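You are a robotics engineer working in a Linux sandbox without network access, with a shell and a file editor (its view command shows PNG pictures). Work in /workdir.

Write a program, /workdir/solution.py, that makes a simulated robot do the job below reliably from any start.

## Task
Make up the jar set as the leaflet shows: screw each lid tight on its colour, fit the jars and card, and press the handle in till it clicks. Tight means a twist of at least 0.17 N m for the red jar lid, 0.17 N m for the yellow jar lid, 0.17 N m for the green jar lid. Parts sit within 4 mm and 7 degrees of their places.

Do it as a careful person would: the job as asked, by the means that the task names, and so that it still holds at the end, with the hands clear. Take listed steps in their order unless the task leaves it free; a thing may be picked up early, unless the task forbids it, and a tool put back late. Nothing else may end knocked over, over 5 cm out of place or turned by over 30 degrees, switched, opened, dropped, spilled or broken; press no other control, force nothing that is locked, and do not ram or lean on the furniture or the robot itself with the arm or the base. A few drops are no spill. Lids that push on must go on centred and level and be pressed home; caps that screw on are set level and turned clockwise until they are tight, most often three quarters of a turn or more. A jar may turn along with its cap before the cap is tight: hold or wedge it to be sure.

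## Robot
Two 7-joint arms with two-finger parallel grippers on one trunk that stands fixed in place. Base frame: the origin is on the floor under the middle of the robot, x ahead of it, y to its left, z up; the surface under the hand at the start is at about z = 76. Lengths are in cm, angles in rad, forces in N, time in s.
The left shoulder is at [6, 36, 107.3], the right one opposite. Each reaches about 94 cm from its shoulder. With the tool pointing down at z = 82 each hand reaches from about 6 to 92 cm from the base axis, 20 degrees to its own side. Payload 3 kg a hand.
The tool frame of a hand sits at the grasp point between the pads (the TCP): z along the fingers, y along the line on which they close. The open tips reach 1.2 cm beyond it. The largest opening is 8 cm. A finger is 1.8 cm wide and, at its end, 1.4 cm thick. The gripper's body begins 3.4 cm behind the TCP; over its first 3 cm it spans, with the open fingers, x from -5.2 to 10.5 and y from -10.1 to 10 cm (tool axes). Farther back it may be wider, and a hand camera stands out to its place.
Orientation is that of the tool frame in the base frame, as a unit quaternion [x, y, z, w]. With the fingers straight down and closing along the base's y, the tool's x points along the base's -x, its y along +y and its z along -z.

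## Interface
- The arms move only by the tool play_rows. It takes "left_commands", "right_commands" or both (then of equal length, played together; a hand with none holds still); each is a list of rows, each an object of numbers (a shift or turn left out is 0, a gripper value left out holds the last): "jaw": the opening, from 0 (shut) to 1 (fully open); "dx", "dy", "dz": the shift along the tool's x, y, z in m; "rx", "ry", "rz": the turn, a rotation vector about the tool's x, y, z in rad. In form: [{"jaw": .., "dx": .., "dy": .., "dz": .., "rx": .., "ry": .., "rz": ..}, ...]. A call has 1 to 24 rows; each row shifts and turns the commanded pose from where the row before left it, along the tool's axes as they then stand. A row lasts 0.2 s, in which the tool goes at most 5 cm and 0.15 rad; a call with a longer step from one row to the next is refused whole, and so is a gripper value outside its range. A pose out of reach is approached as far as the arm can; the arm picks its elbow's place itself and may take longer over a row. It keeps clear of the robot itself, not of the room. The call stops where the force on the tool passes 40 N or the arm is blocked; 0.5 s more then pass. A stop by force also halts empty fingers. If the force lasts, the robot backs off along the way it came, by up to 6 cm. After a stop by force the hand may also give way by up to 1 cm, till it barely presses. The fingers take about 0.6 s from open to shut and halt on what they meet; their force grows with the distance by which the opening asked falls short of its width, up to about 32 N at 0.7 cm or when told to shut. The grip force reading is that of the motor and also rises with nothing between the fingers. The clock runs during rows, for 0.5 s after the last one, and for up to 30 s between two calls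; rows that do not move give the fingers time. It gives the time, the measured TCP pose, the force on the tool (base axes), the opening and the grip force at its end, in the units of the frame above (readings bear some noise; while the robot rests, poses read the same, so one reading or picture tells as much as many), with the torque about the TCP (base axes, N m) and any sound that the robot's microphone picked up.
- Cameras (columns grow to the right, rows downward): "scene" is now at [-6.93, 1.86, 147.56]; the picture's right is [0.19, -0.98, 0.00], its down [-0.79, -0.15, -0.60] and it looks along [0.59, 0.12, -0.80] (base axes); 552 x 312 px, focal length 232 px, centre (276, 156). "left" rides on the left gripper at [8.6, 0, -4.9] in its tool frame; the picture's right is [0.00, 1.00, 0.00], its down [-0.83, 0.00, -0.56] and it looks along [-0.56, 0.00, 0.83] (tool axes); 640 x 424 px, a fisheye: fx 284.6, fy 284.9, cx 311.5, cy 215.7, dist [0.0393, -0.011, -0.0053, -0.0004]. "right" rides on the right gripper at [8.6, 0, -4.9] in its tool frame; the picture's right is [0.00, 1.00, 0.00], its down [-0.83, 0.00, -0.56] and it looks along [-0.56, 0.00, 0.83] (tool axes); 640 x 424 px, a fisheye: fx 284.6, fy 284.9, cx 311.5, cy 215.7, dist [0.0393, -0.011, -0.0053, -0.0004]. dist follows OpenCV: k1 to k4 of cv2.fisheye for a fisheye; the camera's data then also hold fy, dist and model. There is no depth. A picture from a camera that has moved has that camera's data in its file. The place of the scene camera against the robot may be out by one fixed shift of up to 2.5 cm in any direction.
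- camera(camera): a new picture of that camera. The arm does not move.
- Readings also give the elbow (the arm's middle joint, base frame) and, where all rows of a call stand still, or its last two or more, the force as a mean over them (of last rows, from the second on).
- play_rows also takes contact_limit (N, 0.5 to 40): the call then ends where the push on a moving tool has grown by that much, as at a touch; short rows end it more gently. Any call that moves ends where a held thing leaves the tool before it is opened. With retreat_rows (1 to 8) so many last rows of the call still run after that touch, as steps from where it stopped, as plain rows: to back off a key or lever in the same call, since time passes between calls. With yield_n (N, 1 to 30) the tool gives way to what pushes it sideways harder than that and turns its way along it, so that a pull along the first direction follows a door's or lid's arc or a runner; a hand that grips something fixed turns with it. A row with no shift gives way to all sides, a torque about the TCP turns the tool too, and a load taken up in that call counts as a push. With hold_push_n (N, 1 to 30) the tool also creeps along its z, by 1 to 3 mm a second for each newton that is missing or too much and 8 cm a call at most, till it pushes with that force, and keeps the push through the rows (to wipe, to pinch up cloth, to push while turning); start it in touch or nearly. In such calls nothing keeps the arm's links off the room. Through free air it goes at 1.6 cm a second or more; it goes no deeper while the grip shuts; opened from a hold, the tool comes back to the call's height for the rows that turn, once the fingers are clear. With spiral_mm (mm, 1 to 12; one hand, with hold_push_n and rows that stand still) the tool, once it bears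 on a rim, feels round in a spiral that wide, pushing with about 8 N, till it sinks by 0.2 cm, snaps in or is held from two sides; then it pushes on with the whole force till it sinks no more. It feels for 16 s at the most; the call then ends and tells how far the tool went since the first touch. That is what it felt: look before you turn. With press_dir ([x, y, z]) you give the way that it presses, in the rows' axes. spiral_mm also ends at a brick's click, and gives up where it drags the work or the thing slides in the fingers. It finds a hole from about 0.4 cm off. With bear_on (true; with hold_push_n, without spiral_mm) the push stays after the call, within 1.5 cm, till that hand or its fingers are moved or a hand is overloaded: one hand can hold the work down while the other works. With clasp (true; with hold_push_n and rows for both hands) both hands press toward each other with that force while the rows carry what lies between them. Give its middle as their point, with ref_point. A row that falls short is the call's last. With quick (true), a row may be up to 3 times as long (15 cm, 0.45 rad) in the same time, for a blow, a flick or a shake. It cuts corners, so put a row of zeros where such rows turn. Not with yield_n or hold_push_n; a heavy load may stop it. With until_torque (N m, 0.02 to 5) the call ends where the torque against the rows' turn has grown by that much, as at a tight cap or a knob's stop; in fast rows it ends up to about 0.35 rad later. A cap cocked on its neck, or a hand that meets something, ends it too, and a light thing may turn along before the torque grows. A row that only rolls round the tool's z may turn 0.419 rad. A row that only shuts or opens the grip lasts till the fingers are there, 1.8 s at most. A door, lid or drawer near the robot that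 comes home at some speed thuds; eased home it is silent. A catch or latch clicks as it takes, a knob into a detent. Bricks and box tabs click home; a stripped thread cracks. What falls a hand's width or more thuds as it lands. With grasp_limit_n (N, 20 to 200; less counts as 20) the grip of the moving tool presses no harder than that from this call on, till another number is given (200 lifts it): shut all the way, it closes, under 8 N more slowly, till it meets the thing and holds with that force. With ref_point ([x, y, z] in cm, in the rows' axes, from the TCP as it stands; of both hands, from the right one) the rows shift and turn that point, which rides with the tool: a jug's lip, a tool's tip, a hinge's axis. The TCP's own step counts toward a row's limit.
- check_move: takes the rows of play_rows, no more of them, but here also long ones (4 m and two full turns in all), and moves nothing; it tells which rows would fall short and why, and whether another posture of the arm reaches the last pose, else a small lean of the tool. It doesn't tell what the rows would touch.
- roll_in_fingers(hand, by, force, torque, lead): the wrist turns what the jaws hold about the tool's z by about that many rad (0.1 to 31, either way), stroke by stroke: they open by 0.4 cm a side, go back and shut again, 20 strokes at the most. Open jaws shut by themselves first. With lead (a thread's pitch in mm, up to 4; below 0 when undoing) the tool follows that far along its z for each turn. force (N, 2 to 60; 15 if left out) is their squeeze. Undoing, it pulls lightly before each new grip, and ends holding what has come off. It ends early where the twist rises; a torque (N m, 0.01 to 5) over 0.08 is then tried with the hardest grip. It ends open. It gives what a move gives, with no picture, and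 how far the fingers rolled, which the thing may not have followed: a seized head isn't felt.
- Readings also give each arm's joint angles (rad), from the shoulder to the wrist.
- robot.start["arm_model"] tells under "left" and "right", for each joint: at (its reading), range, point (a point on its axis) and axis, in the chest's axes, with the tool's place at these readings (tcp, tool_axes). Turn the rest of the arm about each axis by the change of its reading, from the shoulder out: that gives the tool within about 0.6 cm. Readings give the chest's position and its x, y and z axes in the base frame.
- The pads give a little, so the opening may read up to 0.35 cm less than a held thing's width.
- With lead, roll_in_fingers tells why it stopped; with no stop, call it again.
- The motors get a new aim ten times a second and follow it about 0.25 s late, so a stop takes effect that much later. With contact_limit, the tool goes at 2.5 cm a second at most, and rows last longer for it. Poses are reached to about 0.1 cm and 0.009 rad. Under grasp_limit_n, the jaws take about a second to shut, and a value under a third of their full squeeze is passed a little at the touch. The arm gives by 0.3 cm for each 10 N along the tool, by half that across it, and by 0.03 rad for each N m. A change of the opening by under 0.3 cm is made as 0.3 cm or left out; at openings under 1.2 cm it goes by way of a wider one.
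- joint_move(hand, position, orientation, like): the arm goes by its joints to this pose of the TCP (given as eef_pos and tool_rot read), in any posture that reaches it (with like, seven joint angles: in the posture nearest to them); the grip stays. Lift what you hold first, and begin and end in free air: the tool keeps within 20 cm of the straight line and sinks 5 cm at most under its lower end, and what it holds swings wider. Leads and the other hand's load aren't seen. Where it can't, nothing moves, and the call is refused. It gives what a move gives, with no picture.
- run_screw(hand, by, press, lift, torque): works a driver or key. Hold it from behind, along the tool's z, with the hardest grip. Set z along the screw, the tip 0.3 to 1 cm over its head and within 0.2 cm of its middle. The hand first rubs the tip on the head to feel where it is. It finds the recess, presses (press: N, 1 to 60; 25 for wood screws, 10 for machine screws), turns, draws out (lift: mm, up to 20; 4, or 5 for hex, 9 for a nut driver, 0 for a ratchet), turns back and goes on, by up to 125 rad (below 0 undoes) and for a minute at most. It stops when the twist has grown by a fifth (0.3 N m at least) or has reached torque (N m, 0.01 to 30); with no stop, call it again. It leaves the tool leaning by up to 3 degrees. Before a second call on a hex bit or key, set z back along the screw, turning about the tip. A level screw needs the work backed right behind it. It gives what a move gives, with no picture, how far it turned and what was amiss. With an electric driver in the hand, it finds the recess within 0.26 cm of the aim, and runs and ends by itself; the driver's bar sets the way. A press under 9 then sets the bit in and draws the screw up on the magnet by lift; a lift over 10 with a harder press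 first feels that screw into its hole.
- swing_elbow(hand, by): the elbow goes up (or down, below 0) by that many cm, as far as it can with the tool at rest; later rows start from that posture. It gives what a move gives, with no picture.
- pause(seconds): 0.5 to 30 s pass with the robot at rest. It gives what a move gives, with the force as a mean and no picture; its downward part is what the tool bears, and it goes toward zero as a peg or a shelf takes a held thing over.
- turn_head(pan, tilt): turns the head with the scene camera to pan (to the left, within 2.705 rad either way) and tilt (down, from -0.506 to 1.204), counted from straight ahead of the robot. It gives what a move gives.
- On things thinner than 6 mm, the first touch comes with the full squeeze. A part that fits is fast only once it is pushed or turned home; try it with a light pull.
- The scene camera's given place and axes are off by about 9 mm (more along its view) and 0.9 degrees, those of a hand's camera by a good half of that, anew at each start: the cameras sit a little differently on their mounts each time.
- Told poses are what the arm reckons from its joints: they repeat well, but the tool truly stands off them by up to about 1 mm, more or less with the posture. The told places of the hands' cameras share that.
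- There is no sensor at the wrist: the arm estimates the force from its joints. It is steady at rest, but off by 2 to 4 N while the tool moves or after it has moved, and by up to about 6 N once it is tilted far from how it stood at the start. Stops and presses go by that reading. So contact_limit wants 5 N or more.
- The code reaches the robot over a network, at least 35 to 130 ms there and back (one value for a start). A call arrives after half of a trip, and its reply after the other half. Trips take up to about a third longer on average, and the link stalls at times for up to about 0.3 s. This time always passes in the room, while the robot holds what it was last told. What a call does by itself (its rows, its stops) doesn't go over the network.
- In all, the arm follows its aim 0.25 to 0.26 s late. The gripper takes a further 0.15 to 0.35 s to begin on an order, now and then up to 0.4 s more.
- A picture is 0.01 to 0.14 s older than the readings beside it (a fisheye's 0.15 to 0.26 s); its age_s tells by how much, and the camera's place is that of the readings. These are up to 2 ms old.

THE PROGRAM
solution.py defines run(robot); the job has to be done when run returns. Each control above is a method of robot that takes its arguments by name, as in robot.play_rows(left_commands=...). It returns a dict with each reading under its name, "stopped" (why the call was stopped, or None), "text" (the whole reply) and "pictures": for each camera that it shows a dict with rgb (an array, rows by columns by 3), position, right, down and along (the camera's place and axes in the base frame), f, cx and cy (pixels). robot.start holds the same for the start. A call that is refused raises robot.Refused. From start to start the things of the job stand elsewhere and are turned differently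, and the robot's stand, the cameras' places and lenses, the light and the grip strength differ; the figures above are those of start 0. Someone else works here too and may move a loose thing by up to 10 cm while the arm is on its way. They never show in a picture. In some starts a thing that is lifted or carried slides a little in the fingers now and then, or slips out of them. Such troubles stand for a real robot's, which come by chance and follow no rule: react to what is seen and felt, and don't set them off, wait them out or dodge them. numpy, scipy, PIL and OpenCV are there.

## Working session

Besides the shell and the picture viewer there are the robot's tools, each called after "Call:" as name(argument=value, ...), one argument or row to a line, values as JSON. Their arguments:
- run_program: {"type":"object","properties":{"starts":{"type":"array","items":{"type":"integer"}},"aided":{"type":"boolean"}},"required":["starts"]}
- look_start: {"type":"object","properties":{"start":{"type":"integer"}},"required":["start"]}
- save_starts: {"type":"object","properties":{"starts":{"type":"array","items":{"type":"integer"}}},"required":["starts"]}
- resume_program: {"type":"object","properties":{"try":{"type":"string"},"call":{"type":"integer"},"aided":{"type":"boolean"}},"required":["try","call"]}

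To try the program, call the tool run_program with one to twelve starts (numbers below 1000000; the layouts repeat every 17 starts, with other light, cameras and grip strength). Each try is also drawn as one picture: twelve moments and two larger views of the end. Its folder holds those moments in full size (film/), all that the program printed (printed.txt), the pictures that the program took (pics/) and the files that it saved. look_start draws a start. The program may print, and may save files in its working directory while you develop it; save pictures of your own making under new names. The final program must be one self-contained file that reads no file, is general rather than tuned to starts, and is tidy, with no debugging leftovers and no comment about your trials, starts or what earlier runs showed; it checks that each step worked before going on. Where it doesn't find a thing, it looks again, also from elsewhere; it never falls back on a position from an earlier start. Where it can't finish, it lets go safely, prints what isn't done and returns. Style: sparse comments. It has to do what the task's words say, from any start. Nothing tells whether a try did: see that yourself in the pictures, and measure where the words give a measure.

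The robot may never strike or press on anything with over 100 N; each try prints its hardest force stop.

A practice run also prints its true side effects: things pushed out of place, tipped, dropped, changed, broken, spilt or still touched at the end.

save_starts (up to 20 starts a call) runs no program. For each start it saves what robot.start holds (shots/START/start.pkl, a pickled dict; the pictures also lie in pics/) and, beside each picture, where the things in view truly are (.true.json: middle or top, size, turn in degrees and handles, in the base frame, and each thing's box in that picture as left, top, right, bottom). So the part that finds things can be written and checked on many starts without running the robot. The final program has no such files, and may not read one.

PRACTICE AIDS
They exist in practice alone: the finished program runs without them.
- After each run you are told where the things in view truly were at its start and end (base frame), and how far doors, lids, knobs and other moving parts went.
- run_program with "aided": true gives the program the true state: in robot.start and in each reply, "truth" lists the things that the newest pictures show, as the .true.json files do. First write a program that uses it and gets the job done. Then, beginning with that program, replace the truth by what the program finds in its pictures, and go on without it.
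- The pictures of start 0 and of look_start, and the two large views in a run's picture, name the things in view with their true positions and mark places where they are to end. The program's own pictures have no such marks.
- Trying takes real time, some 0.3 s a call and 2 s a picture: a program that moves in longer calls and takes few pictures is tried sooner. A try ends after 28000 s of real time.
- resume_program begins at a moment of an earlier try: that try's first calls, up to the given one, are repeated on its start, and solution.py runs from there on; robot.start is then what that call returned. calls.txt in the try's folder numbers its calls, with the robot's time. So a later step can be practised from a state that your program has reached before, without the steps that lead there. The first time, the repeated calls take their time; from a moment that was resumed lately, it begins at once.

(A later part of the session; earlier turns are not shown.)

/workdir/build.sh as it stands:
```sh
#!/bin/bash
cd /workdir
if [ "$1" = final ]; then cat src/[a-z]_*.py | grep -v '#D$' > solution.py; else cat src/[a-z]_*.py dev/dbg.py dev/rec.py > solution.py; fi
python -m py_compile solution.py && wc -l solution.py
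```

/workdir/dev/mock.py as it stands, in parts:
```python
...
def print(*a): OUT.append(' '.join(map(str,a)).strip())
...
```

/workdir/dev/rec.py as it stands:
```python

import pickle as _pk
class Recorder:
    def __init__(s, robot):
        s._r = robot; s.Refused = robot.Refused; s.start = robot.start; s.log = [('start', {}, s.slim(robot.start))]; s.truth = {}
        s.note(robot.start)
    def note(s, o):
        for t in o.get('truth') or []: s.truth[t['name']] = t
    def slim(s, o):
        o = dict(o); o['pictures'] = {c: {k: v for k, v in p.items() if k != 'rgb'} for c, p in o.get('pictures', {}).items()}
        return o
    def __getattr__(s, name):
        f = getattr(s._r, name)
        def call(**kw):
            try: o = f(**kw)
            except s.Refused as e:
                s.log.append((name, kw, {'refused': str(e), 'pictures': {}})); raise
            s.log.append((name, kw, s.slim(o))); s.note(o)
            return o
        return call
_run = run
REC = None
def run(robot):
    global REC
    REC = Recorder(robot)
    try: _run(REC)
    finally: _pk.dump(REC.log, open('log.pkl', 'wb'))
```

Call:
run_program(
  starts=[5000,5001,5002,5003,5004,5005,5006,5007,5008,5009,5010,5011],
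)

```text
start 5000: the program ran to its end; ended at 652 s after 453 calls; force stops 0; side effects: none; picture: runs/055_start5000/film.png
truly, at the start (base frame, cm): wooden jar carrier middle [68.7, 9.3, 78.4], turned -90.0 degrees; red sweet jar middle [66.9, 33.0, 80.5], turned -155.0 degrees; yellow sweet jar middle [52.9, 27.6, 80.5], turned -63.0 degrees; green sweet jar middle [76.5, 33.8, 80.5], turned -63.0 degrees; whale card middle [75.1, -11.8, 79.7], turned -90.0 degrees; red jar lid middle [57.1, 3.5, 77.7], turned -50.0 degrees; yellow jar lid middle [49.4, 2.7, 77.3], turned -6.0 degrees; green jar lid middle [50.3, -14.9, 77.5], turned -86.0 degrees; carrying handle middle [66.6, -23.2, 83.8], turned 0.0 degrees; beige work board middle [65.6, 9.3, 76.4], turned -90.0 degrees; handle holder middle [66.6, -23.2, 77.9], turned 0.0 degrees; slotted block middle [75.1, -11.8, 77.7], turned -90.0 degrees
truly, at the end (base frame, cm): wooden jar carrier middle [68.6, 9.5, 78.4], turned -95.0 degrees; red sweet jar middle [70.1, 16.0, 81.3], turned 173.0 degrees; yellow sweet jar middle [69.5, 9.4, 81.3], turned -97.0 degrees; green sweet jar middle [69.0, 2.8, 81.3], turned 173.0 degrees; whale card middle [64.9, 9.8, 80.0], turned -95.0 degrees; red jar lid middle [70.1, 16.0, 84.5], turned -176.0 degrees; yellow jar lid middle [69.5, 9.4, 84.5], turned -107.0 degrees; green jar lid middle [69.0, 2.8, 84.5], turned 165.0 degrees; carrying handle middle [69.5, 9.4, 84.1], turned 85.0 degrees
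truly, parts that move: upper blank right front tab turns from 90 (shut) to 0 (open) degrees: -0 at the start, -0 to -0 on the way, -0 at the end
The set is made up.

start 5001: the program ran to its end; ended at 676 s after 452 calls; force stops 0; side effects: none; picture: runs/055_start5001/film.png
truly, at the start (base frame, cm): wooden jar carrier middle [46.0, 17.8, 78.4], turned 167.0 degrees; red sweet jar middle [37.4, 40.8, 80.5], turned 87.0 degrees; yellow sweet jar middle [42.4, 33.2, 80.5], turned 75.0 degrees; green sweet jar middle [57.9, 40.2, 80.5], turned 50.0 degrees; whale card middle [59.1, -3.7, 79.7], turned -90.0 degrees; red jar lid middle [34.3, 1.4, 77.5], turned 42.0 degrees; yellow jar lid middle [55.7, 29.3, 77.7], turned 32.0 degrees; green jar lid middle [46.7, -0.2, 77.7], turned -101.0 degrees; carrying handle middle [50.5, -15.1, 83.8], turned 0.0 degrees; handle holder middle [50.5, -15.1, 77.9], turned 0.0 degrees; beige work board middle [49.8, 17.4, 76.4], turned -90.0 degrees; slotted block middle [59.1, -3.7, 77.7], turned -90.0 degrees; gift with a red bow middle [76.0, 45.7, 85.9], turned -89.0 degrees; leaflet middle [76.3, 11.7, 89.3], turned -89.0 degrees
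truly, at the end (base frame, cm): wooden jar carrier middle [46.0, 17.7, 78.4], turned 165.0 degrees; red sweet jar middle [52.1, 15.1, 81.3], turned 73.0 degrees; yellow sweet jar middle [45.7, 16.8, 81.3], turned 72.0 degrees; green sweet jar middle [39.4, 18.5, 81.3], turned -17.0 degrees; whale card middle [47.0, 21.1, 80.0], turned 165.0 degrees; red jar lid middle [52.1, 15.1, 84.5], turned -3.0 degrees; yellow jar lid middle [45.7, 16.8, 84.5], turned -66.0 degrees; green jar lid middle [39.4, 18.5, 84.5], turned -179.0 degrees; carrying handle middle [45.8, 16.8, 84.1], turned -15.0 degrees; beige work board middle [49.8, 17.3, 76.4], turned -90.0 degrees
truly, parts that move: upper blank right front tab turns from 90 (shut) to 0 (open) degrees: -0 at the start, -0 to -0 on the way, -0 at the end
The set is made up.

start 5002: the program ran to its end; ended at 668 s after 475 calls; force stops 0; side effects: none; picture: runs/055_start5002/film.png
truly, at the start (base frame, cm): wooden jar carrier middle [68.1, 15.6, 78.4], turned -89.0 degrees; red sweet jar middle [64.4, 45.6, 80.5], turned 16.0 degrees; yellow sweet jar middle [52.0, 9.7, 80.5], turned 101.0 degrees; green sweet jar middle [53.6, 25.9, 80.5], turned 74.0 degrees; whale card middle [74.9, -5.2, 79.7], turned -89.0 degrees; red jar lid middle [53.4, -9.0, 77.7], turned 98.0 degrees; yellow jar lid middle [68.5, -1.9, 77.7], turned 13.0 degrees; green jar lid middle [59.2, -1.4, 77.7], turned -71.0 degrees; carrying handle middle [66.6, -16.9, 83.8], turned 1.0 degrees; handle holder middle [66.6, -16.9, 77.9], turned 1.0 degrees; beige work board middle [65.0, 15.6, 76.4], turned -89.0 degrees; gift with a red bow middle [91.0, 45.7, 85.9], turned -89.0 degrees
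truly, at the end (base frame, cm): wooden jar carrier middle [66.5, 16.4, 78.4], turned -113.0 degrees; red sweet jar middle [70.0, 22.0, 81.3], turned -27.0 degrees; yellow sweet jar middle [67.4, 16.0, 81.3], turned 64.0 degrees; green sweet jar middle [64.8, 9.9, 81.3], turned 64.0 degrees; whale card middle [63.2, 17.8, 80.0], turned -113.0 degrees; red jar lid middle [70.0, 22.0, 84.5], turned 8.0 degrees; yellow jar lid middle [67.4, 16.0, 84.5], turned -111.0 degrees; green jar lid middle [64.8, 9.9, 84.5], turned -162.0 degrees; carrying handle middle [67.4, 16.0, 84.1], turned 67.0 degrees
truly, parts that move: upper blank right front tab turns from 90 (shut) to 0 (open) degrees: -0 at the start, -0 to -0 on the way, -0 at the end
The set is made up.

start 5003: the program ran to its end; ended at 785 s after 521 calls; force stops 0; side effects: none; picture: runs/055_start5003/film.png
truly, at the start (base frame, cm): wooden jar carrier middle [69.9, 16.9, 78.4], turned -5.0 degrees; red sweet jar middle [60.9, 58.8, 78.5], turned -156.0 degrees; yellow sweet jar middle [62.8, 29.3, 80.5], turned 36.0 degrees; green sweet jar middle [76.9, 34.2, 80.5], turned -138.0 degrees; whale card middle [80.0, -5.0, 79.7], turned -90.0 degrees; red jar lid middle [60.0, 5.4, 77.7], turned 175.0 degrees; yellow jar lid middle [68.9, 0.0, 77.7], turned 36.0 degrees; green jar lid middle [54.5, -8.4, 77.4], turned 35.0 degrees; carrying handle middle [71.5, -16.5, 83.8], turned 0.0 degrees; handle holder middle [71.5, -16.5, 77.9], turned 0.0 degrees; slotted block middle [80.0, -5.0, 77.7], turned -90.0 degrees; beige work board middle [70.5, 16.0, 76.4], turned -90.0 degrees
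truly, at the end (base frame, cm): wooden jar carrier middle [67.3, 13.2, 78.4], turned -11.0 degrees; red sweet jar middle [61.0, 15.4, 81.3], turned -14.0 degrees; yellow sweet jar middle [67.4, 14.1, 81.3], turned 79.0 degrees; green sweet jar middle [73.9, 13.0, 81.3], turned 167.0 degrees; whale card middle [66.6, 9.7, 80.0], turned -11.0 degrees; red jar lid middle [61.0, 15.4, 84.5], turned 89.0 degrees; yellow jar lid middle [67.4, 14.1, 84.5], turned -32.0 degrees; green jar lid middle [73.9, 13.0, 84.5], turned -23.0 degrees; carrying handle middle [67.5, 14.2, 84.1], turned -11.0 degrees
truly, parts that move: upper blank right front tab turns from 90 (shut) to 0 (open) degrees: -0 at the start, -0 to -0 on the way, -0 at the end; upper blank front wall turns from 90 (shut) to 0 (open) degrees: 0 at the start, 0 to 0 on the way, 0 at the end
red jar: the red jar is not where it was seen
The set is made up.

start 5004: the program ran to its end; ended at 637 s after 465 calls; force stops 0; side effects: none; picture: runs/055_start5004/film.png
truly, at the start (base frame, cm): wooden jar carrier middle [51.0, 10.4, 78.4], turned -11.0 degrees; red sweet jar middle [54.2, 30.3, 80.5], turned -97.0 degrees; yellow sweet jar middle [64.4, 35.2, 80.5], turned 125.0 degrees; green sweet jar middle [60.8, 49.9, 80.5], turned -168.0 degrees; whale card middle [64.7, -7.9, 79.7], turned -90.0 degrees; red jar lid middle [46.1, -12.2, 77.7], turned 92.0 degrees; yellow jar lid middle [39.4, -2.4, 77.4], turned -66.0 degrees; green jar lid middle [51.7, -0.9, 77.7], turned 87.0 degrees; carrying handle middle [56.1, -19.3, 83.8], turned 0.0 degrees; gift with a red bow middle [81.0, 40.7, 85.9], turned -89.0 degrees; handle holder middle [56.1, -19.3, 77.9],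 turned 0.0 degrees; beige work board middle [55.3, 13.2, 76.4], turned -90.0 degrees; slotted block middle [64.7, -7.9, 77.7], turned -90.0 degrees; maroon gift middle [81.1, 40.9, 79.2], turned -91.0 degrees; leaflet middle [82.5, 5.8, 89.3], turned -91.0 degrees
truly, at the end (base frame, cm): wooden jar carrier middle [51.0, 10.3, 78.4], turned -13.0 degrees; red sweet jar middle [44.8, 12.7, 81.3], turned -105.0 degrees; yellow sweet jar middle [51.2, 11.3, 81.3], turned 76.0 degrees; green sweet jar middle [57.7, 9.8, 81.3], turned 166.0 degrees; whale card middle [50.2, 6.8, 80.0], turned -13.0 degrees; red jar lid middle [44.8, 12.7, 84.5], turned 128.0 degrees; yellow jar lid middle [51.2, 11.3, 84.5], turned -107.0 degrees; green jar lid middle [57.7, 9.8, 84.5], turned -16.0 degrees; carrying handle middle [51.2, 11.2, 84.1], turned -13.0 degrees
truly, parts that move: upper blank right front tab turns from 90 (shut) to 0 (open) degrees: -0 at the start, -0 to -0 on the way, -0 at the end; lower blank right front tab turns from 90 (shut) to 0 (open) degrees: -0 at the start, -0 to -0 on the way, -0 at the end
The set is made up.

start 5005: the program ran to its end; ended at 727 s after 483 calls; force stops 0; side effects: none; picture: runs/055_start5005/film.png
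truly, at the start (base frame, cm): wooden jar carrier middle [56.3, 13.9, 78.4], turned 90.0 degrees; red sweet jar middle [52.8, 40.8, 80.5], turned -45.0 degrees; yellow sweet jar middle [38.7, 22.8, 80.1], turned -117.0 degrees; green sweet jar middle [43.2, 35.3, 80.5], turned -37.0 degrees; whale card middle [65.0, -15.0, 79.7], turned -90.0 degrees; red jar lid middle [55.6, -15.0, 77.7], turned 26.0 degrees; yellow jar lid middle [41.7, 12.3, 77.7], turned 132.0 degrees; green jar lid middle [47.2, -1.4, 77.7], turned -167.0 degrees; carrying handle middle [56.5, -26.5, 83.8], turned 0.0 degrees; handle holder middle [56.5, -26.5, 77.9], turned 0.0 degrees; gift with a red bow middle [81.0, 35.7, 85.9], turned -89.0 degrees; slotted block middle [65.0, -15.0, 77.7], turned -90.0 degrees; beige work board middle [55.5, 6.0, 76.4], turned -90.0 degrees; maroon gift middle [81.1, 35.9, 79.2], turned -91.0 degrees; leaflet middle [82.1, 2.8, 89.3], turned -92.0 degrees
truly, at the end (base frame, cm): wooden jar carrier middle [55.7, 21.4, 78.4], turned 63.0 degrees; red sweet jar middle [51.9, 15.9, 81.3], turned -117.0 degrees; yellow sweet jar middle [54.9, 21.8, 81.3], turned -122.0 degrees; green sweet jar middle [57.8, 27.7, 81.3], turned -119.0 degrees; whale card middle [58.8, 19.8, 80.0], turned 63.0 degrees; red jar lid middle [51.9, 15.9, 84.5], turned -89.0 degrees; yellow jar lid middle [54.9, 21.8, 84.5], turned 14.0 degrees; green jar lid middle [57.8, 27.7, 84.5], turned 129.0 degrees; carrying handle middle [54.9, 21.8, 84.1], turned 63.0 degrees; handle holder middle [56.5, -26.4, 77.9], turned 0.0 degrees
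truly, parts that move: upper blank right front tab turns from 90 (shut) to 0 (open) degrees: -0 at the start, -0 to -0 on the way, -0 at the end; lower blank right front tab turns from 90 (shut) to 0 (open) degrees: -0 at the start, -0 to -0 on the way, -0 at the end
The set is made up.

start 5006: the program ran to its end; ended at 645 s after 455 calls; force stops 0; side effects: none; picture: runs/055_start5006/film.png
truly, at the start (base frame, cm): wooden jar carrier middle [73.0, 4.7, 78.4], turned -90.0 degrees; red sweet jar middle [69.9, 37.7, 80.5], turned 18.0 degrees; yellow sweet jar middle [75.5, 25.5, 80.5], turned 175.0 degrees; green sweet jar middle [63.5, 16.7, 80.5], turned -85.0 degrees; whale card middle [79.4, -16.3, 79.7], turned -90.0 degrees; red jar lid middle [56.7, -19.9, 77.7], turned 1.0 degrees; yellow jar lid middle [56.3, 4.3, 77.7], turned 113.0 degrees; green jar lid middle [62.5, -7.5, 77.7], turned 91.0 degrees; carrying handle middle [70.9, -27.8, 83.8], turned 0.0 degrees; handle holder middle [70.9, -27.8, 77.9], turned 0.0 degrees; slotted block middle [79.4, -16.3, 77.7], turned -90.0 degrees; beige work board middle [69.9, 4.7, 76.4], turned -90.0 degrees
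truly, at the end (base frame, cm): wooden jar carrier middle [72.9, 4.6, 78.4], turned -93.0 degrees; red sweet jar middle [74.1, 11.2, 81.3], turned -5.0 degrees; yellow sweet jar middle [73.8, 4.6, 81.3], turned 85.0 degrees; green sweet jar middle [73.5, -2.0, 81.3], turned -94.0 degrees; whale card middle [69.2, 4.9, 80.0], turned -93.0 degrees; red jar lid middle [74.1, 11.2, 84.5], turned -62.0 degrees; yellow jar lid middle [73.8, 4.6, 84.5], turned 26.0 degrees; green jar lid middle [73.5, -2.0, 84.5], turned 60.0 degrees; carrying handle middle [73.8, 4.6, 84.1], turned 87.0 degrees
truly, parts that move: upper blank right front tab turns from 90 (shut) to 0 (open) degrees: -0 at the start, -0 to -0 on the way, -0 at the end
The set is made up.

start 5007: the program ran to its end; ended at 784 s after 527 calls; force stops 0; side effects: none; picture: runs/055_start5007/film.png
truly, at the start (base frame, cm): wooden jar carrier middle [73.4, 6.2, 78.4], turned -91.0 degrees; red sweet jar middle [59.0, 13.0, 80.5], turned 8.0 degrees; yellow sweet jar middle [59.0, 39.2, 80.5], turned -65.0 degrees; green sweet jar middle [82.0, 39.1, 80.5], turned -157.0 degrees; whale card middle [79.6, -14.9, 79.7], turned -91.0 degrees; red jar lid middle [54.6, -1.6, 77.4], turned 18.0 degrees; yellow jar lid middle [64.6, -1.4, 77.7], turned 97.0 degrees; green jar lid middle [60.9, -12.9, 77.7], turned -125.0 degrees; carrying handle middle [71.0, -26.3, 83.8], turned -1.0 degrees; handle holder middle [71.0, -26.3, 77.9], turned -1.0 degrees; beige work board middle [70.3, 6.2, 76.4], turned -91.0 degrees; gift with a red bow middle [96.0, 30.7, 85.9], turned -89.0 degrees; slotted block middle [79.6, -14.9, 77.7], turned -91.0 degrees
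truly, at the end (base frame, cm): wooden jar carrier middle [71.2, 6.2, 78.4], turned -91.0 degrees; red sweet jar middle [72.3, 12.8, 81.3], turned -7.0 degrees; yellow sweet jar middle [72.2, 6.2, 81.3], turned -94.0 degrees; green sweet jar middle [72.0, -0.4, 81.3], turned 86.0 degrees; whale card middle [67.7, 6.4, 80.0], turned -91.0 degrees; red jar lid middle [72.3, 12.8, 84.5], turned -87.0 degrees; yellow jar lid middle [72.2, 6.2, 84.5], turned -47.0 degrees; green jar lid middle [72.0, -0.4, 84.5], turned 146.0 degrees; carrying handle middle [72.2, 6.2, 84.1], turned 89.0 degrees
truly, parts that move: upper blank right front tab turns from 90 (shut) to 0 (open) degrees: -0 at the start, -0 to -0 on the way, -0 at the end; lower blank right front tab turns from 90 (shut) to 0 (open) degrees: -0 at the start, -0 to -0 on the way, -0 at the end
yellow lid: it slipped from the fingers
handle: it slipped from the fingers
The set is made up.

start 5008: the program ran to its end; ended at 662 s after 469 calls; force stops 0; side effects: none; picture: runs/055_start5008/film.png
truly, at the start (base frame, cm): wooden jar carrier middle [61.4, 6.4, 78.4], turned -180.0 degrees; red sweet jar middle [68.6, 28.7, 80.5], turned -157.0 degrees; yellow sweet jar middle [44.6, 28.6, 80.3], turned 143.0 degrees; green sweet jar middle [52.9, 47.2, 80.5], turned 164.0 degrees; whale card middle [70.0, -10.0, 79.7], turned -90.0 degrees; red jar lid middle [47.6, -5.9, 77.7], turned -39.0 degrees; yellow jar lid middle [43.9, 3.9, 77.3], turned 13.0 degrees; green jar lid middle [60.5, -12.5, 77.7], turned 35.0 degrees; carrying handle middle [61.5, -21.5, 83.8], turned 0.0 degrees; handle holder middle [61.5, -21.5, 77.9], turned 0.0 degrees; slotted block middle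 [70.0, -10.0, 77.7], turned -90.0 degrees; gift with a red bow middle [86.0, 40.7, 85.9], turned -89.0 degrees; beige work board middle [60.5, 11.0, 76.4], turned -90.0 degrees; maroon gift middle [86.1, 40.9, 79.2], turned -91.0 degrees
truly, at the end (base frame, cm): wooden jar carrier middle [61.3, 6.5, 78.4], turned 178.0 degrees; red sweet jar middle [67.8, 5.3, 81.3], turned 176.0 degrees; yellow sweet jar middle [61.2, 5.6, 81.3], turned 86.0 degrees; green sweet jar middle [54.6, 5.9, 81.3], turned 176.0 degrees; whale card middle [61.5, 10.0, 80.0], turned 178.0 degrees; red jar lid middle [67.8, 5.3, 84.5], turned -16.0 degrees; yellow jar lid middle [61.2, 5.6, 84.5], turned -78.0 degrees; green jar lid middle [54.6, 5.9, 84.5], turned 103.0 degrees; carrying handle middle [61.3, 5.5, 84.1], turned -2.0 degrees
The set is made up.

start 5009: the program ran to its end; ended at 758 s after 499 calls; force stops 0; side effects: none; picture: runs/055_start5009/film.png
truly, at the start (base frame, cm): wooden jar carrier middle [66.0, 20.5, 78.4], turned 66.0 degrees; red sweet jar middle [63.3, 37.7, 80.5], turned -166.0 degrees; yellow sweet jar middle [64.6, 47.9, 80.5], turned 6.0 degrees; green sweet jar middle [47.5, 25.4, 80.5], turned 165.0 degrees; whale card middle [70.0, -10.0, 79.7], turned -90.0 degrees; red jar lid middle [62.2, -1.9, 77.7], turned -32.0 degrees; yellow jar lid middle [52.9, 1.9, 77.7], turned 161.0 degrees; green jar lid middle [44.6, -8.6, 77.4], turned 14.0 degrees; carrying handle middle [61.5, -21.5, 83.8], turned 0.0 degrees; beige work board middle [60.5, 11.0, 76.4], turned -90.0 degrees; handle holder middle [61.5, -21.5, 77.9], turned 0.0 degrees; slotted block middle [70.0, -10.0, 77.7], turned -90.0 degrees
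truly, at the end (base frame, cm): wooden jar carrier middle [63.3, 16.5, 78.4], turned 62.0 degrees; red sweet jar middle [59.3, 11.1, 81.3], turned 150.0 degrees; yellow sweet jar middle [62.4, 16.9, 81.3], turned -29.0 degrees; green sweet jar middle [65.5, 22.7, 81.3], turned 150.0 degrees; whale card middle [66.4, 14.8, 80.0], turned 62.0 degrees; red jar lid middle [59.3, 11.1, 84.5], turned -115.0 degrees; yellow jar lid middle [62.4, 16.9, 84.5], turned 83.0 degrees; green jar lid middle [65.5, 22.7, 84.5], turned -5.0 degrees; carrying handle middle [62.4, 16.9, 84.1], turned 62.0 degrees
truly, parts that move: upper blank right front tab turns from 90 (shut) to 0 (open) degrees: -0 at the start, -0 to -0 on the way, -0 at the end
card: it does not sit in its place
card: the left arm does not get there
The set is made up.

start 5010: the program ran to its end; ended at 669 s after 463 calls; force stops 0; side effects: none; picture: runs/055_start5010/film.png
truly, at the start (base frame, cm): wooden jar carrier middle [57.8, 3.4, 78.4], turned -90.0 degrees; red sweet jar middle [45.4, 37.8, 80.5], turned -172.0 degrees; yellow sweet jar middle [59.7, 22.3, 80.5], turned 63.0 degrees; green sweet jar middle [42.0, 30.3, 80.5], turned 81.0 degrees; whale card middle [64.2, -17.6, 79.7], turned -90.0 degrees; red jar lid middle [52.1, -21.4, 77.7], turned -160.0 degrees; yellow jar lid middle [41.6, -12.5, 77.7], turned 92.0 degrees; green jar lid middle [46.3, -1.9, 77.7], turned 96.0 degrees; carrying handle middle [55.7, -29.1, 83.8], turned 0.0 degrees; handle holder middle [55.7, -29.1, 77.9], turned 0.0 degrees; beige work board middle [54.7, 3.4, 76.4], turned -90.0 degrees; slotted block middle [64.2, -17.6, 77.7], turned -90.0 degrees; leaflet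 middle [82.3, 2.9, 89.3], turned -87.0 degrees; gift with a red bow middle [81.0, 35.7, 85.9], turned -89.0 degrees; maroon gift middle [81.1, 35.9, 79.2], turned -91.0 degrees
truly, at the end (base frame, cm): wooden jar carrier middle [57.3, 3.4, 78.4], turned -97.0 degrees; red sweet jar middle [59.1, 9.8, 81.3], turned 170.0 degrees; yellow sweet jar middle [58.2, 3.3, 81.3], turned 81.0 degrees; green sweet jar middle [57.4, -3.3, 81.3], turned 80.0 degrees; whale card middle [53.9, 3.7, 80.0], turned -97.0 degrees; red jar lid middle [59.1, 9.8, 84.5], turned 142.0 degrees; yellow jar lid middle [58.2, 3.3, 84.5], turned 28.0 degrees; green jar lid middle [57.4, -3.3, 84.5], turned -17.0 degrees; carrying handle middle [58.3, 3.2, 84.1], turned 83.0 degrees; handle holder middle [55.7, -29.1, 77.9], turned 0.0 degrees
The set is made up.

start 5011: the program ran to its end; ended at 666 s after 467 calls; force stops 0; side effects: none; picture: runs/055_start5011/film.png
truly, at the start (base frame, cm): wooden jar carrier middle [63.6, 6.0, 78.4], turned -90.0 degrees; red sweet jar middle [72.2, 22.8, 80.5], turned 105.0 degrees; yellow sweet jar middle [52.4, 4.4, 80.5], turned 157.0 degrees; green sweet jar middle [44.1, 25.7, 80.2], turned -77.0 degrees; whale card middle [70.0, -15.0, 79.7], turned -90.0 degrees; red jar lid middle [44.1, 0.0, 77.3], turned -133.0 degrees; yellow jar lid middle [47.5, 13.7, 77.7], turned 39.0 degrees; green jar lid middle [49.0, -8.1, 77.7], turned 7.0 degrees; carrying handle middle [61.5, -26.5, 83.8], turned 0.0 degrees; handle holder middle [61.5, -26.5, 77.9], turned 0.0 degrees; slotted block middle [70.0, -15.0, 77.7], turned -90.0 degrees; beige work board middle [60.5, 6.0, 76.4], turned -90.0 degrees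; gift with a red bow middle [86.0, 35.7, 85.9], turned -89.0 degrees; leaflet middle [87.5, 1.0, 89.3], turned -90.0 degrees; maroon gift middle [86.1, 35.9, 79.2], turned -91.0 degrees
truly, at the end (base frame, cm): wooden jar carrier middle [63.6, 6.1, 78.4], turned -91.0 degrees; red sweet jar middle [64.8, 12.6, 81.3], turned 86.0 degrees; yellow sweet jar middle [64.6, 6.1, 81.3], turned 176.0 degrees; green sweet jar middle [64.5, -0.5, 81.3], turned -93.0 degrees; whale card middle [60.0, 6.2, 80.0], turned -91.0 degrees; red jar lid middle [64.8, 12.6, 84.5], turned 138.0 degrees; yellow jar lid middle [64.6, 6.1, 84.5], turned -52.0 degrees; green jar lid middle [64.5, -0.5, 84.5], turned -67.0 degrees; carrying handle middle [64.6, 6.0, 84.1], turned 89.0 degrees; handle holder middle [61.5, -26.5, 77.9], turned 0.0 degrees
The set is made up.
```

View /workdir/runs/055_start5009/film.png

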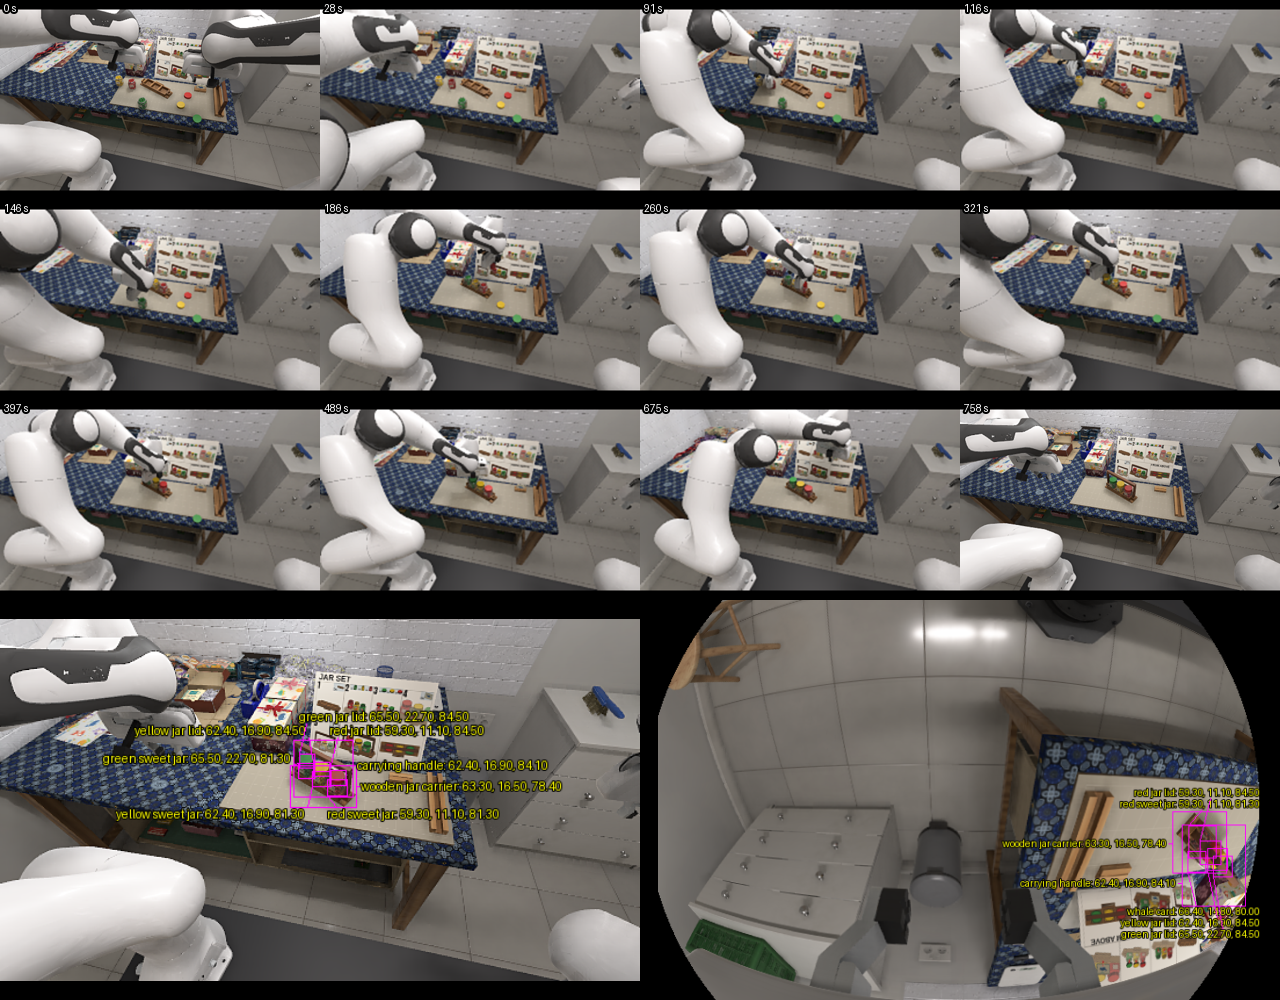

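```bash
cd /workdir; ls runs/055_start5009 runs/055_start5009/film; cat runs/055_start5009/printed.txt | tail; ls runs/055_start5009/pics | wc -l; sed -n 380,470p runs/055_start5009/calls.txt | cut -c1-170
```

```text
runs/055_start5009:
calls.txt
film
film.png
pics
printed.txt
solution.py

runs/055_start5009/film:
00_0s.png
01_28s.png
02_91s.png
03_116s.png
04_146s.png
05_186s.png
06_260s.png
07_321s.png
08_397s.png
09_489s.png
10_675s.png
11_758s.png
card: it does not sit in its place
card: the left arm does not get there
The set is made up.
110
380 562.0 s play_rows
381 563.4 s play_rows
382 564.6 s play_rows
383 565.9 s play_rows
384 567.2 s play_rows
385 568.3 s play_rows
386 569.3 s play_rows
387 570.2 s play_rows
388 571.0 s play_rows
389 571.8 s play_rows
390 572.6 s play_rows
391 574.8 s play_rows
392 575.8 s play_rows
393 577.2 s play_rows
394 578.4 s pause
395 580.8 s play_rows
396 582.0 s pause
397 582.1 s camera
398 582.5 s check_move
399 586.7 s play_rows
400 587.8 s pause
401 587.9 s camera
402 592.0 s play_rows
403 593.1 s pause
404 593.3 s camera
405 594.4 s play_rows
406 596.6 s play_rows
407 597.8 s play_rows
408 603.3 s play_rows
409 604.6 s play_rows
410 605.7 s pause
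411 605.8 s camera
412 608.2 s play_rows
413 609.4 s pause
414 609.5 s camera
415 610.5 s play_rows
416 611.6 s pause
417 613.9 s play_rows
418 614.7 s play_rows
419 615.6 s play_rows
420 616.7 s pause
421 619.5 s play_rows
422 620.7 s play_rows
423 622.3 s play_rows
424 623.5 s pause
425 625.1 s play_rows
426 626.2 s pause
427 626.4 s camera
428 628.4 s play_rows
429 629.6 s pause
430 629.7 s camera
431 633.7 s play_rows
432 634.9 s pause
433 635.0 s camera
434 639.1 s play_rows
435 640.2 s pause
436 640.4 s camera
437 648.1 s play_rows
438 650.1 s play_rows
439 651.3 s pause
440 654.8 s play_rows
441 655.9 s play_rows
442 659.0 s play_rows
443 660.8 s play_rows
444 661.9 s pause
445 664.6 s play_rows
446 665.7 s pause
447 665.8 s camera
448 669.9 s play_rows
449 671.0 s pause
450 671.1 s camera
451 675.2 s play_rows
452 676.3 s pause
453 676.4 s camera
454 683.9 s play_rows
455 684.9 s play_rows
456 686.1 s pause
457 686.9 s play_rows
458 688.1 s pause
459 689.2 s pause
460 691.8 s play_rows
461 693.3 s play_rows
462 694.4 s pause
463 698.3 s play_rows
464 699.4 s pause
465 704.8 s play_rows
466 705.9 s pause
467 706.0 s camera
468 708.1 s play_rows
469 709.2 s pause
470 709.3 s camera
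```

```bash
cd /workdir && python - <<'EOF'
import glob,cv2,numpy as np
d='runs/055_start5009'
cams=[int(l.split()[0]) for l in open(d+'/calls.txt') if l.split()[-1]=='camera']
pics=sorted(glob.glob(d+'/pics/*.png')); print(len(cams),len(pics),pics[:5])
pics=[p for p in pics if not p.split('/')[-1].startswith('000')]
m=dict(zip(cams,pics))
sel=[c for c in cams if 400<=c<=453]; print(sel)
I=[]
for c in sel:
    im=cv2.imread(m[c])[:, 80:560].copy(); cv2.putText(im,str(c),(5,25),0,.8,(255,0,255),2); I.append(cv2.resize(im,None,fx=.8,fy=.8))
while len(I)%4: I.append(I[0]*0)
cv2.imwrite('tmp/a.png',np.vstack([np.hstack(I[k:k+4]) for k in range(0,len(I),4)]))
EOF
```

```text
52 55 ['runs/055_start5009/pics/000_left.png', 'runs/055_start5009/pics/000_right.png', 'runs/055_start5009/pics/000_scene.png', 'runs/055_start5009/pics/006_left.png', 'runs/055_start5009/pics/010_left.png']
[401, 404, 411, 414, 427, 430, 433, 436, 447, 450, 453]
```

View /workdir/tmp/a.png

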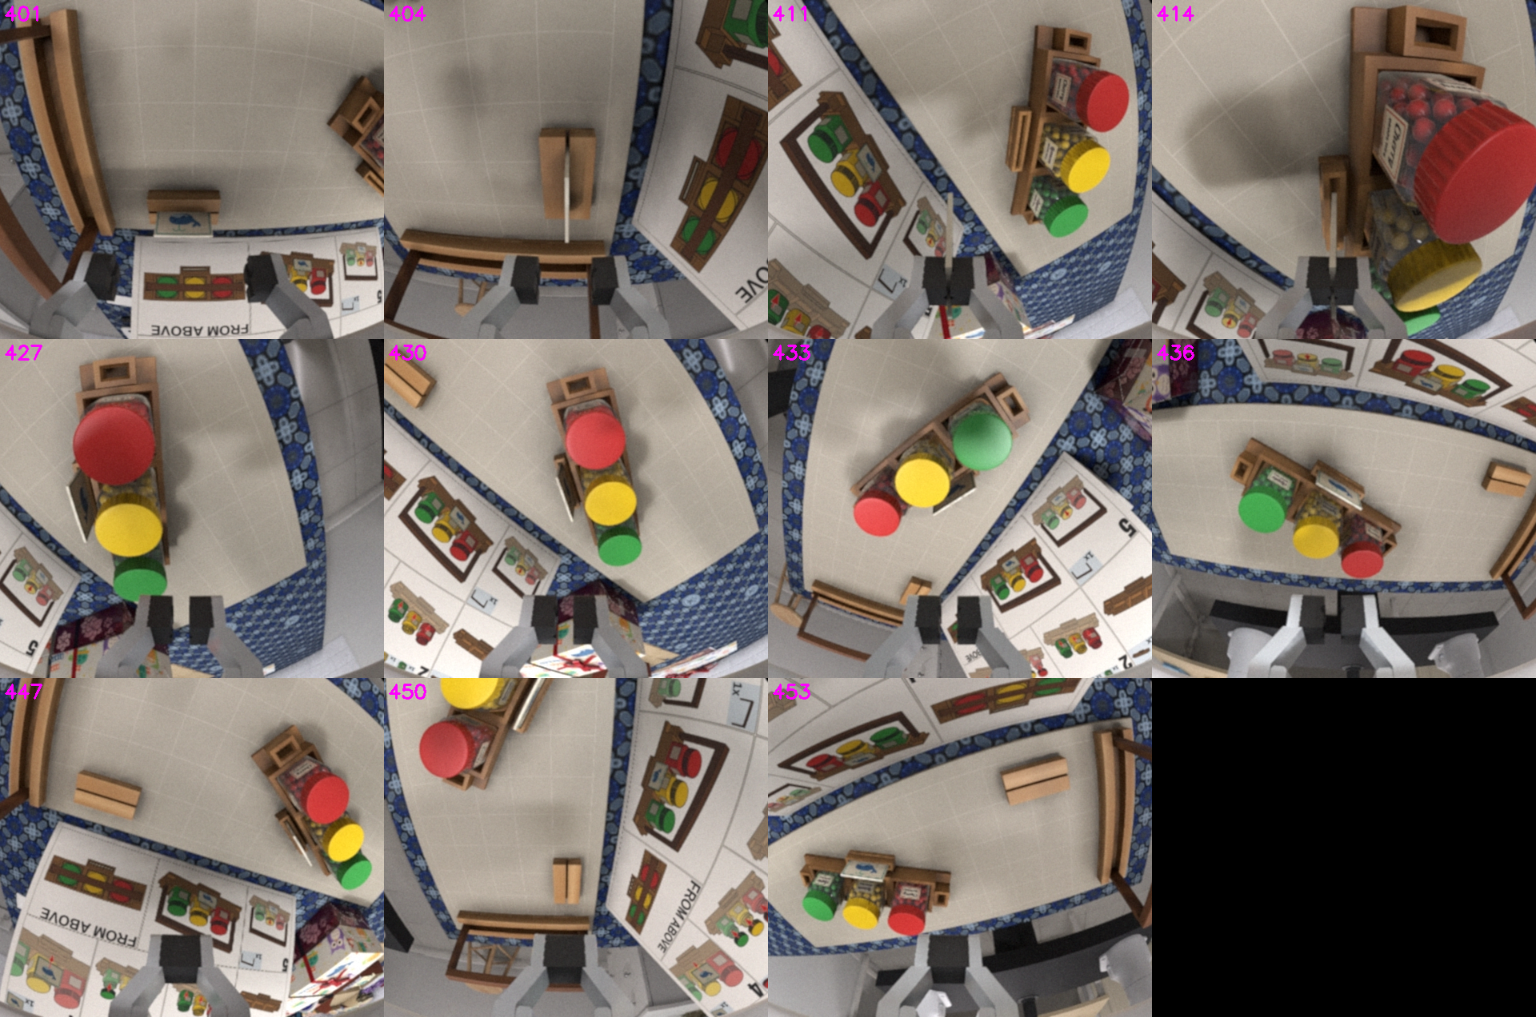

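```bash
cd /workdir && ./build.sh && cat dev/dbg.py && cat runs/055_start5009/pics/$(ls runs/055_start5009/pics | grep json | tail -1)
```

```text
1953 solution.py


np.set_printoptions(precision=2, suppress=True, linewidth=200)
NAMES = {'carrier': 'wooden jar carrier', 'card': 'whale card', 'handle': 'carrying handle', 'block': 'slotted block', 'holder': 'handle holder',
         **{c + ' jar': c + ' sweet jar' for c in COLOURS}, **{c + ' lid': c + ' jar lid' for c in COLOURS}}
LOG = open('debug.txt', 'w')
_print = print
def print(*a):
    s = ' '.join(map(str, a)); LOG.write('[%d] %s\n' % (len(REC.log) - 1, s)); LOG.flush()
    if not s.startswith(' '): _print('[%d]' % (len(REC.log) - 1), s)
def error(name, pose):
    e = error_(name, pose)
    return e if e is None else '(%.2f %.2f %.2f %.1f %.1f)' % tuple(e)
def error_(name, pose):
    t = REC.truth.get(NAMES[name])
    if not t: return None
    mid = {'carrier': (0, -0.91, 1.5), 'card': (0, 0, 2.3), 'handle': (0, 0, 6.4), 'block': (0, 0, .85), 'holder': (0, 0, 1.05)}.get(name, (0, 0, 3.65) if 'jar' in name else (0, 0, .8))
    per = 90 if 'jar' in name else 360 if name in ('carrier', 'card') else 180
    return np.r_[moved(pose, np.array(mid, float)) - t['centre'], 0 if 'lid' in name else wrap(yaw_of(pose) - t['yaw'], per), tilt_of(pose) - t['tilt']]
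def check(job, tag, *names, seen=None, start=None):
    for n in names:
        was = job.where[n] if start is None else start
        REC.log[-1][2].setdefault('notes', []).append((tag, n, was.copy(), seen and seen.pose, {k: v.copy() for k, v in job.where.items()}, job.board, [a.seat for a in job.arms], dict(job.riders)))
        print('  ', tag, n, 'was', error(n, was), *(('fit', error(n, seen.pose), 'sh %.2f n %d lk %.2f' % (seen.share, seen.count, seen.looks)) if seen else ()))
def screwlog(job, arm, name, angle):
    r = job.link.reading
    print('   screw %.0f z %.2f F %.0f T %.2f' % (angle, arm.pose[2, 3], r[arm.name + '_contact_force'][2], arm.torque), job.link.heard)
{"position": [50.02, 12.62, 99.62], "right": [-0.8849, 0.4656, -0.0019], "down": [0.3474, 0.6628, 0.6633], "along": [0.31, 0.5863, -0.7483], "f": 284.6, "cx": 311.5, "cy": 215.7, "fy": 284.9, "dist": [0.0393, -0.011, -0.0053, -0.0004], "model": "fisheye", "age_s": 0.237}
```

Call:
run_program(
  starts=[5009],
  aided=true,
)

```text
start 5009: the program ran to its end; ended at 688 s after 463 calls; force stops 0; side effects: none; picture: runs/056_start5009/film.png
truly, at the start (base frame, cm): wooden jar carrier middle [66.0, 20.5, 78.4], turned 66.0 degrees; red sweet jar middle [63.3, 37.7, 80.5], turned -166.0 degrees; yellow sweet jar middle [64.6, 47.9, 80.5], turned 6.0 degrees; green sweet jar middle [47.5, 25.4, 80.5], turned 165.0 degrees; whale card middle [70.0, -10.0, 79.7], turned -90.0 degrees; red jar lid middle [62.2, -1.9, 77.7], turned -32.0 degrees; yellow jar lid middle [52.9, 1.9, 77.7], turned 161.0 degrees; green jar lid middle [44.6, -8.6, 77.4], turned 14.0 degrees; carrying handle middle [61.5, -21.5, 83.8], turned 0.0 degrees; beige work board middle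 [60.5, 11.0, 76.4], turned -90.0 degrees; handle holder middle [61.5, -21.5, 77.9], turned 0.0 degrees; slotted block middle [70.0, -10.0, 77.7], turned -90.0 degrees
truly, at the end (base frame, cm): wooden jar carrier middle [63.3, 20.3, 78.4], turned 60.0 degrees; red sweet jar middle [59.1, 15.1, 81.3], turned 148.0 degrees; yellow sweet jar middle [62.4, 20.8, 81.3], turned -32.0 degrees; green sweet jar middle [65.8, 26.4, 81.3], turned 147.0 degrees; whale card middle [66.3, 18.4, 80.0], turned 60.0 degrees; red jar lid middle [59.1, 15.1, 84.5], turned -120.0 degrees; yellow jar lid middle [62.4, 20.8, 84.5], turned 89.0 degrees; green jar lid middle [65.8, 26.4, 84.5], turned -2.0 degrees; carrying handle middle [62.4, 20.8, 84.1], turned 60.0 degrees
truly, parts that move: upper blank right front tab turns from 90 (shut) to 0 (open) degrees: -0 at the start, -0 to -0 on the way, -0 at the end
[463] The set is made up.
```

```bash
cd /workdir && cat dev/show.py && grep -n "card" runs/056_start5009/debug.txt | tail -20; ls runs/055_start5009/pics | tail -44 | tr '\n' ' '
```

```text
"""show.py run cols scale call...  : pictures taken at these calls, with the fits noted there"""
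import sys,glob; sys.path.insert(0,'/workdir/dev')
from vis import *
for f in ('d_arm','e_parts'): exec(compile(open(f'/workdir/src/{f}.py').read(), f, 'exec'))
def rundir(r): return glob.glob('/workdir/runs/'+r+'*')[0] if not os.path.isdir(r) else r
def view_at(log,i):
    n,kw,o=log[i]; c=kw['camera']; last=[l[2] for l in log[:i] if 'left_eef_pos' in l[2]][-1]
    notes=o.get('notes') or [x for l in log[:i] for x in l[2].get('notes',[])][-1:] or [x for l in log for x in l[2].get('notes',[])][:1]
    seat=notes[0][6][c=='right']; t=tool(last,c)
    v=View(pic(o['pictures'][c]),t@inv(tool(log[0][2],c))@told(log[0][2]['pictures'][c]),seat,t,last[c+'_grip_width']).balance(notes[0][5])
    v.cam=c; v.file=o['pictures'][c]['file']; v.notes=o.get('notes',[]); v.truth={t['name']:t for t in o.get('truth') or []}; v.reading=last
    return v
if __name__=='__main__':
    log=load(rundir(sys.argv[1])); cols=int(sys.argv[2]); sc=float(sys.argv[3]); I=[]
    for i in map(int,sys.argv[4:]):
        while log[i][0]!='camera': i-=1
        v=view_at(log,i); im=np.ascontiguousarray(draw(v,[(PARTS[n[1]].shape,n[3] if n[3] is not None else n[2]) for n in v.notes],sc))
        cv2.putText(im,str(i),(5,18),0,.6,(255,255,0),2); I.append(im)
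    save([I[k:k+cols] for k in range(0,len(I),cols)])
1:[28]    confirm card was (0.03 -0.09 -0.00 0.3 0.0) fit (0.01 -0.07 -0.00 0.3 0.0) sh 0.65 n 91 lk 0.84
2:[28]    confirm card was (-0.84 29.05 0.30 155.7 0.0) fit (-1.14 29.12 0.34 155.8 0.2) sh 0.30 n 76 lk 0.19
3:[28]    confirm card was (-0.84 29.05 0.90 155.7 0.0) fit (-1.03 29.10 0.81 155.6 0.2) sh 0.33 n 90 lk 0.19
4:[28]    confirm card was (-1.03 28.61 0.85 155.7 12.0) fit (-1.23 28.62 0.83 155.8 12.0) sh 0.32 n 87 lk 0.19
5:[28]    confirm card was (-0.64 29.49 0.85 155.7 12.0) fit (-0.85 29.75 0.82 155.8 11.9) sh 0.32 n 84 lk 0.20
24:[28]    found card was (0.01 -0.07 -0.00 0.3 0.0)
270:[398]    way card left 3.7 grip 8 twist -10 123
271:[404]    confirm card was (0.01 -0.07 -0.00 0.3 0.0) fit (0.03 -0.10 -0.00 0.1 0.0) sh 0.66 n 45 lk 0.79
290:[427]    confirm card was (-0.01 0.17 0.00 -0.6 -4.0) fit (0.08 0.01 -0.02 -0.7 -3.8) sh 0.65 n 22 lk 0.84
291:[427]    confirm card was (-0.01 0.17 0.60 -0.6 -4.0) fit (0.17 -0.32 0.37 -0.9 -1.5) sh 0.64 n 23 lk 0.82
292:[427]    confirm card was (-0.26 -0.24 0.55 -0.6 8.0) fit (0.17 -0.32 0.41 -1.0 -2.0) sh 0.68 n 23 lk 0.82
293:[427]    confirm card was (0.23 0.58 0.55 -0.6 8.0) fit (0.17 -0.33 0.36 -0.5 -0.1) sh 0.67 n 24 lk 0.81
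301:[434]    refit card was (0.04 0.00 -0.02 -0.5 -3.8) fit (0.06 0.08 -0.00 -2.4 -3.8) sh 0.39 n 11 lk 0.00
311:[448]    refit card was (0.06 0.01 -0.02 -0.5 -3.8) fit (0.05 -0.04 -0.00 -0.4 -3.8) sh 0.71 n 24 lk 0.00
325:[461]    refit card was (0.07 -0.04 -0.00 -0.4 -3.8) fit (-0.01 0.17 -0.00 -0.4 -3.8) sh 0.00 n 0 lk 0.00
345_left.json 345_left.png 352_left.json 352_left.png 355_left.json 355_left.png 440_left.json 440_left.png 444_left.json 444_left.png 447_left.json 447_left.png 455_left.json 455_left.png 458_left.json 458_left.png 471_left.json 471_left.png 474_left.json 474_left.png 477_left.json 477_left.png 481_left.json 481_left.png 492_left.json 492_left.png 495_left.json 495_left.png 499_left.json 499_left.png 513_right.json 513_right.png 516_right.json 516_right.png 521_right.json 521_right.png 524_right.json 524_right.png 531_right.json 531_right.png 534_right.json 534_right.png 545_right.json 545_right.png 
```

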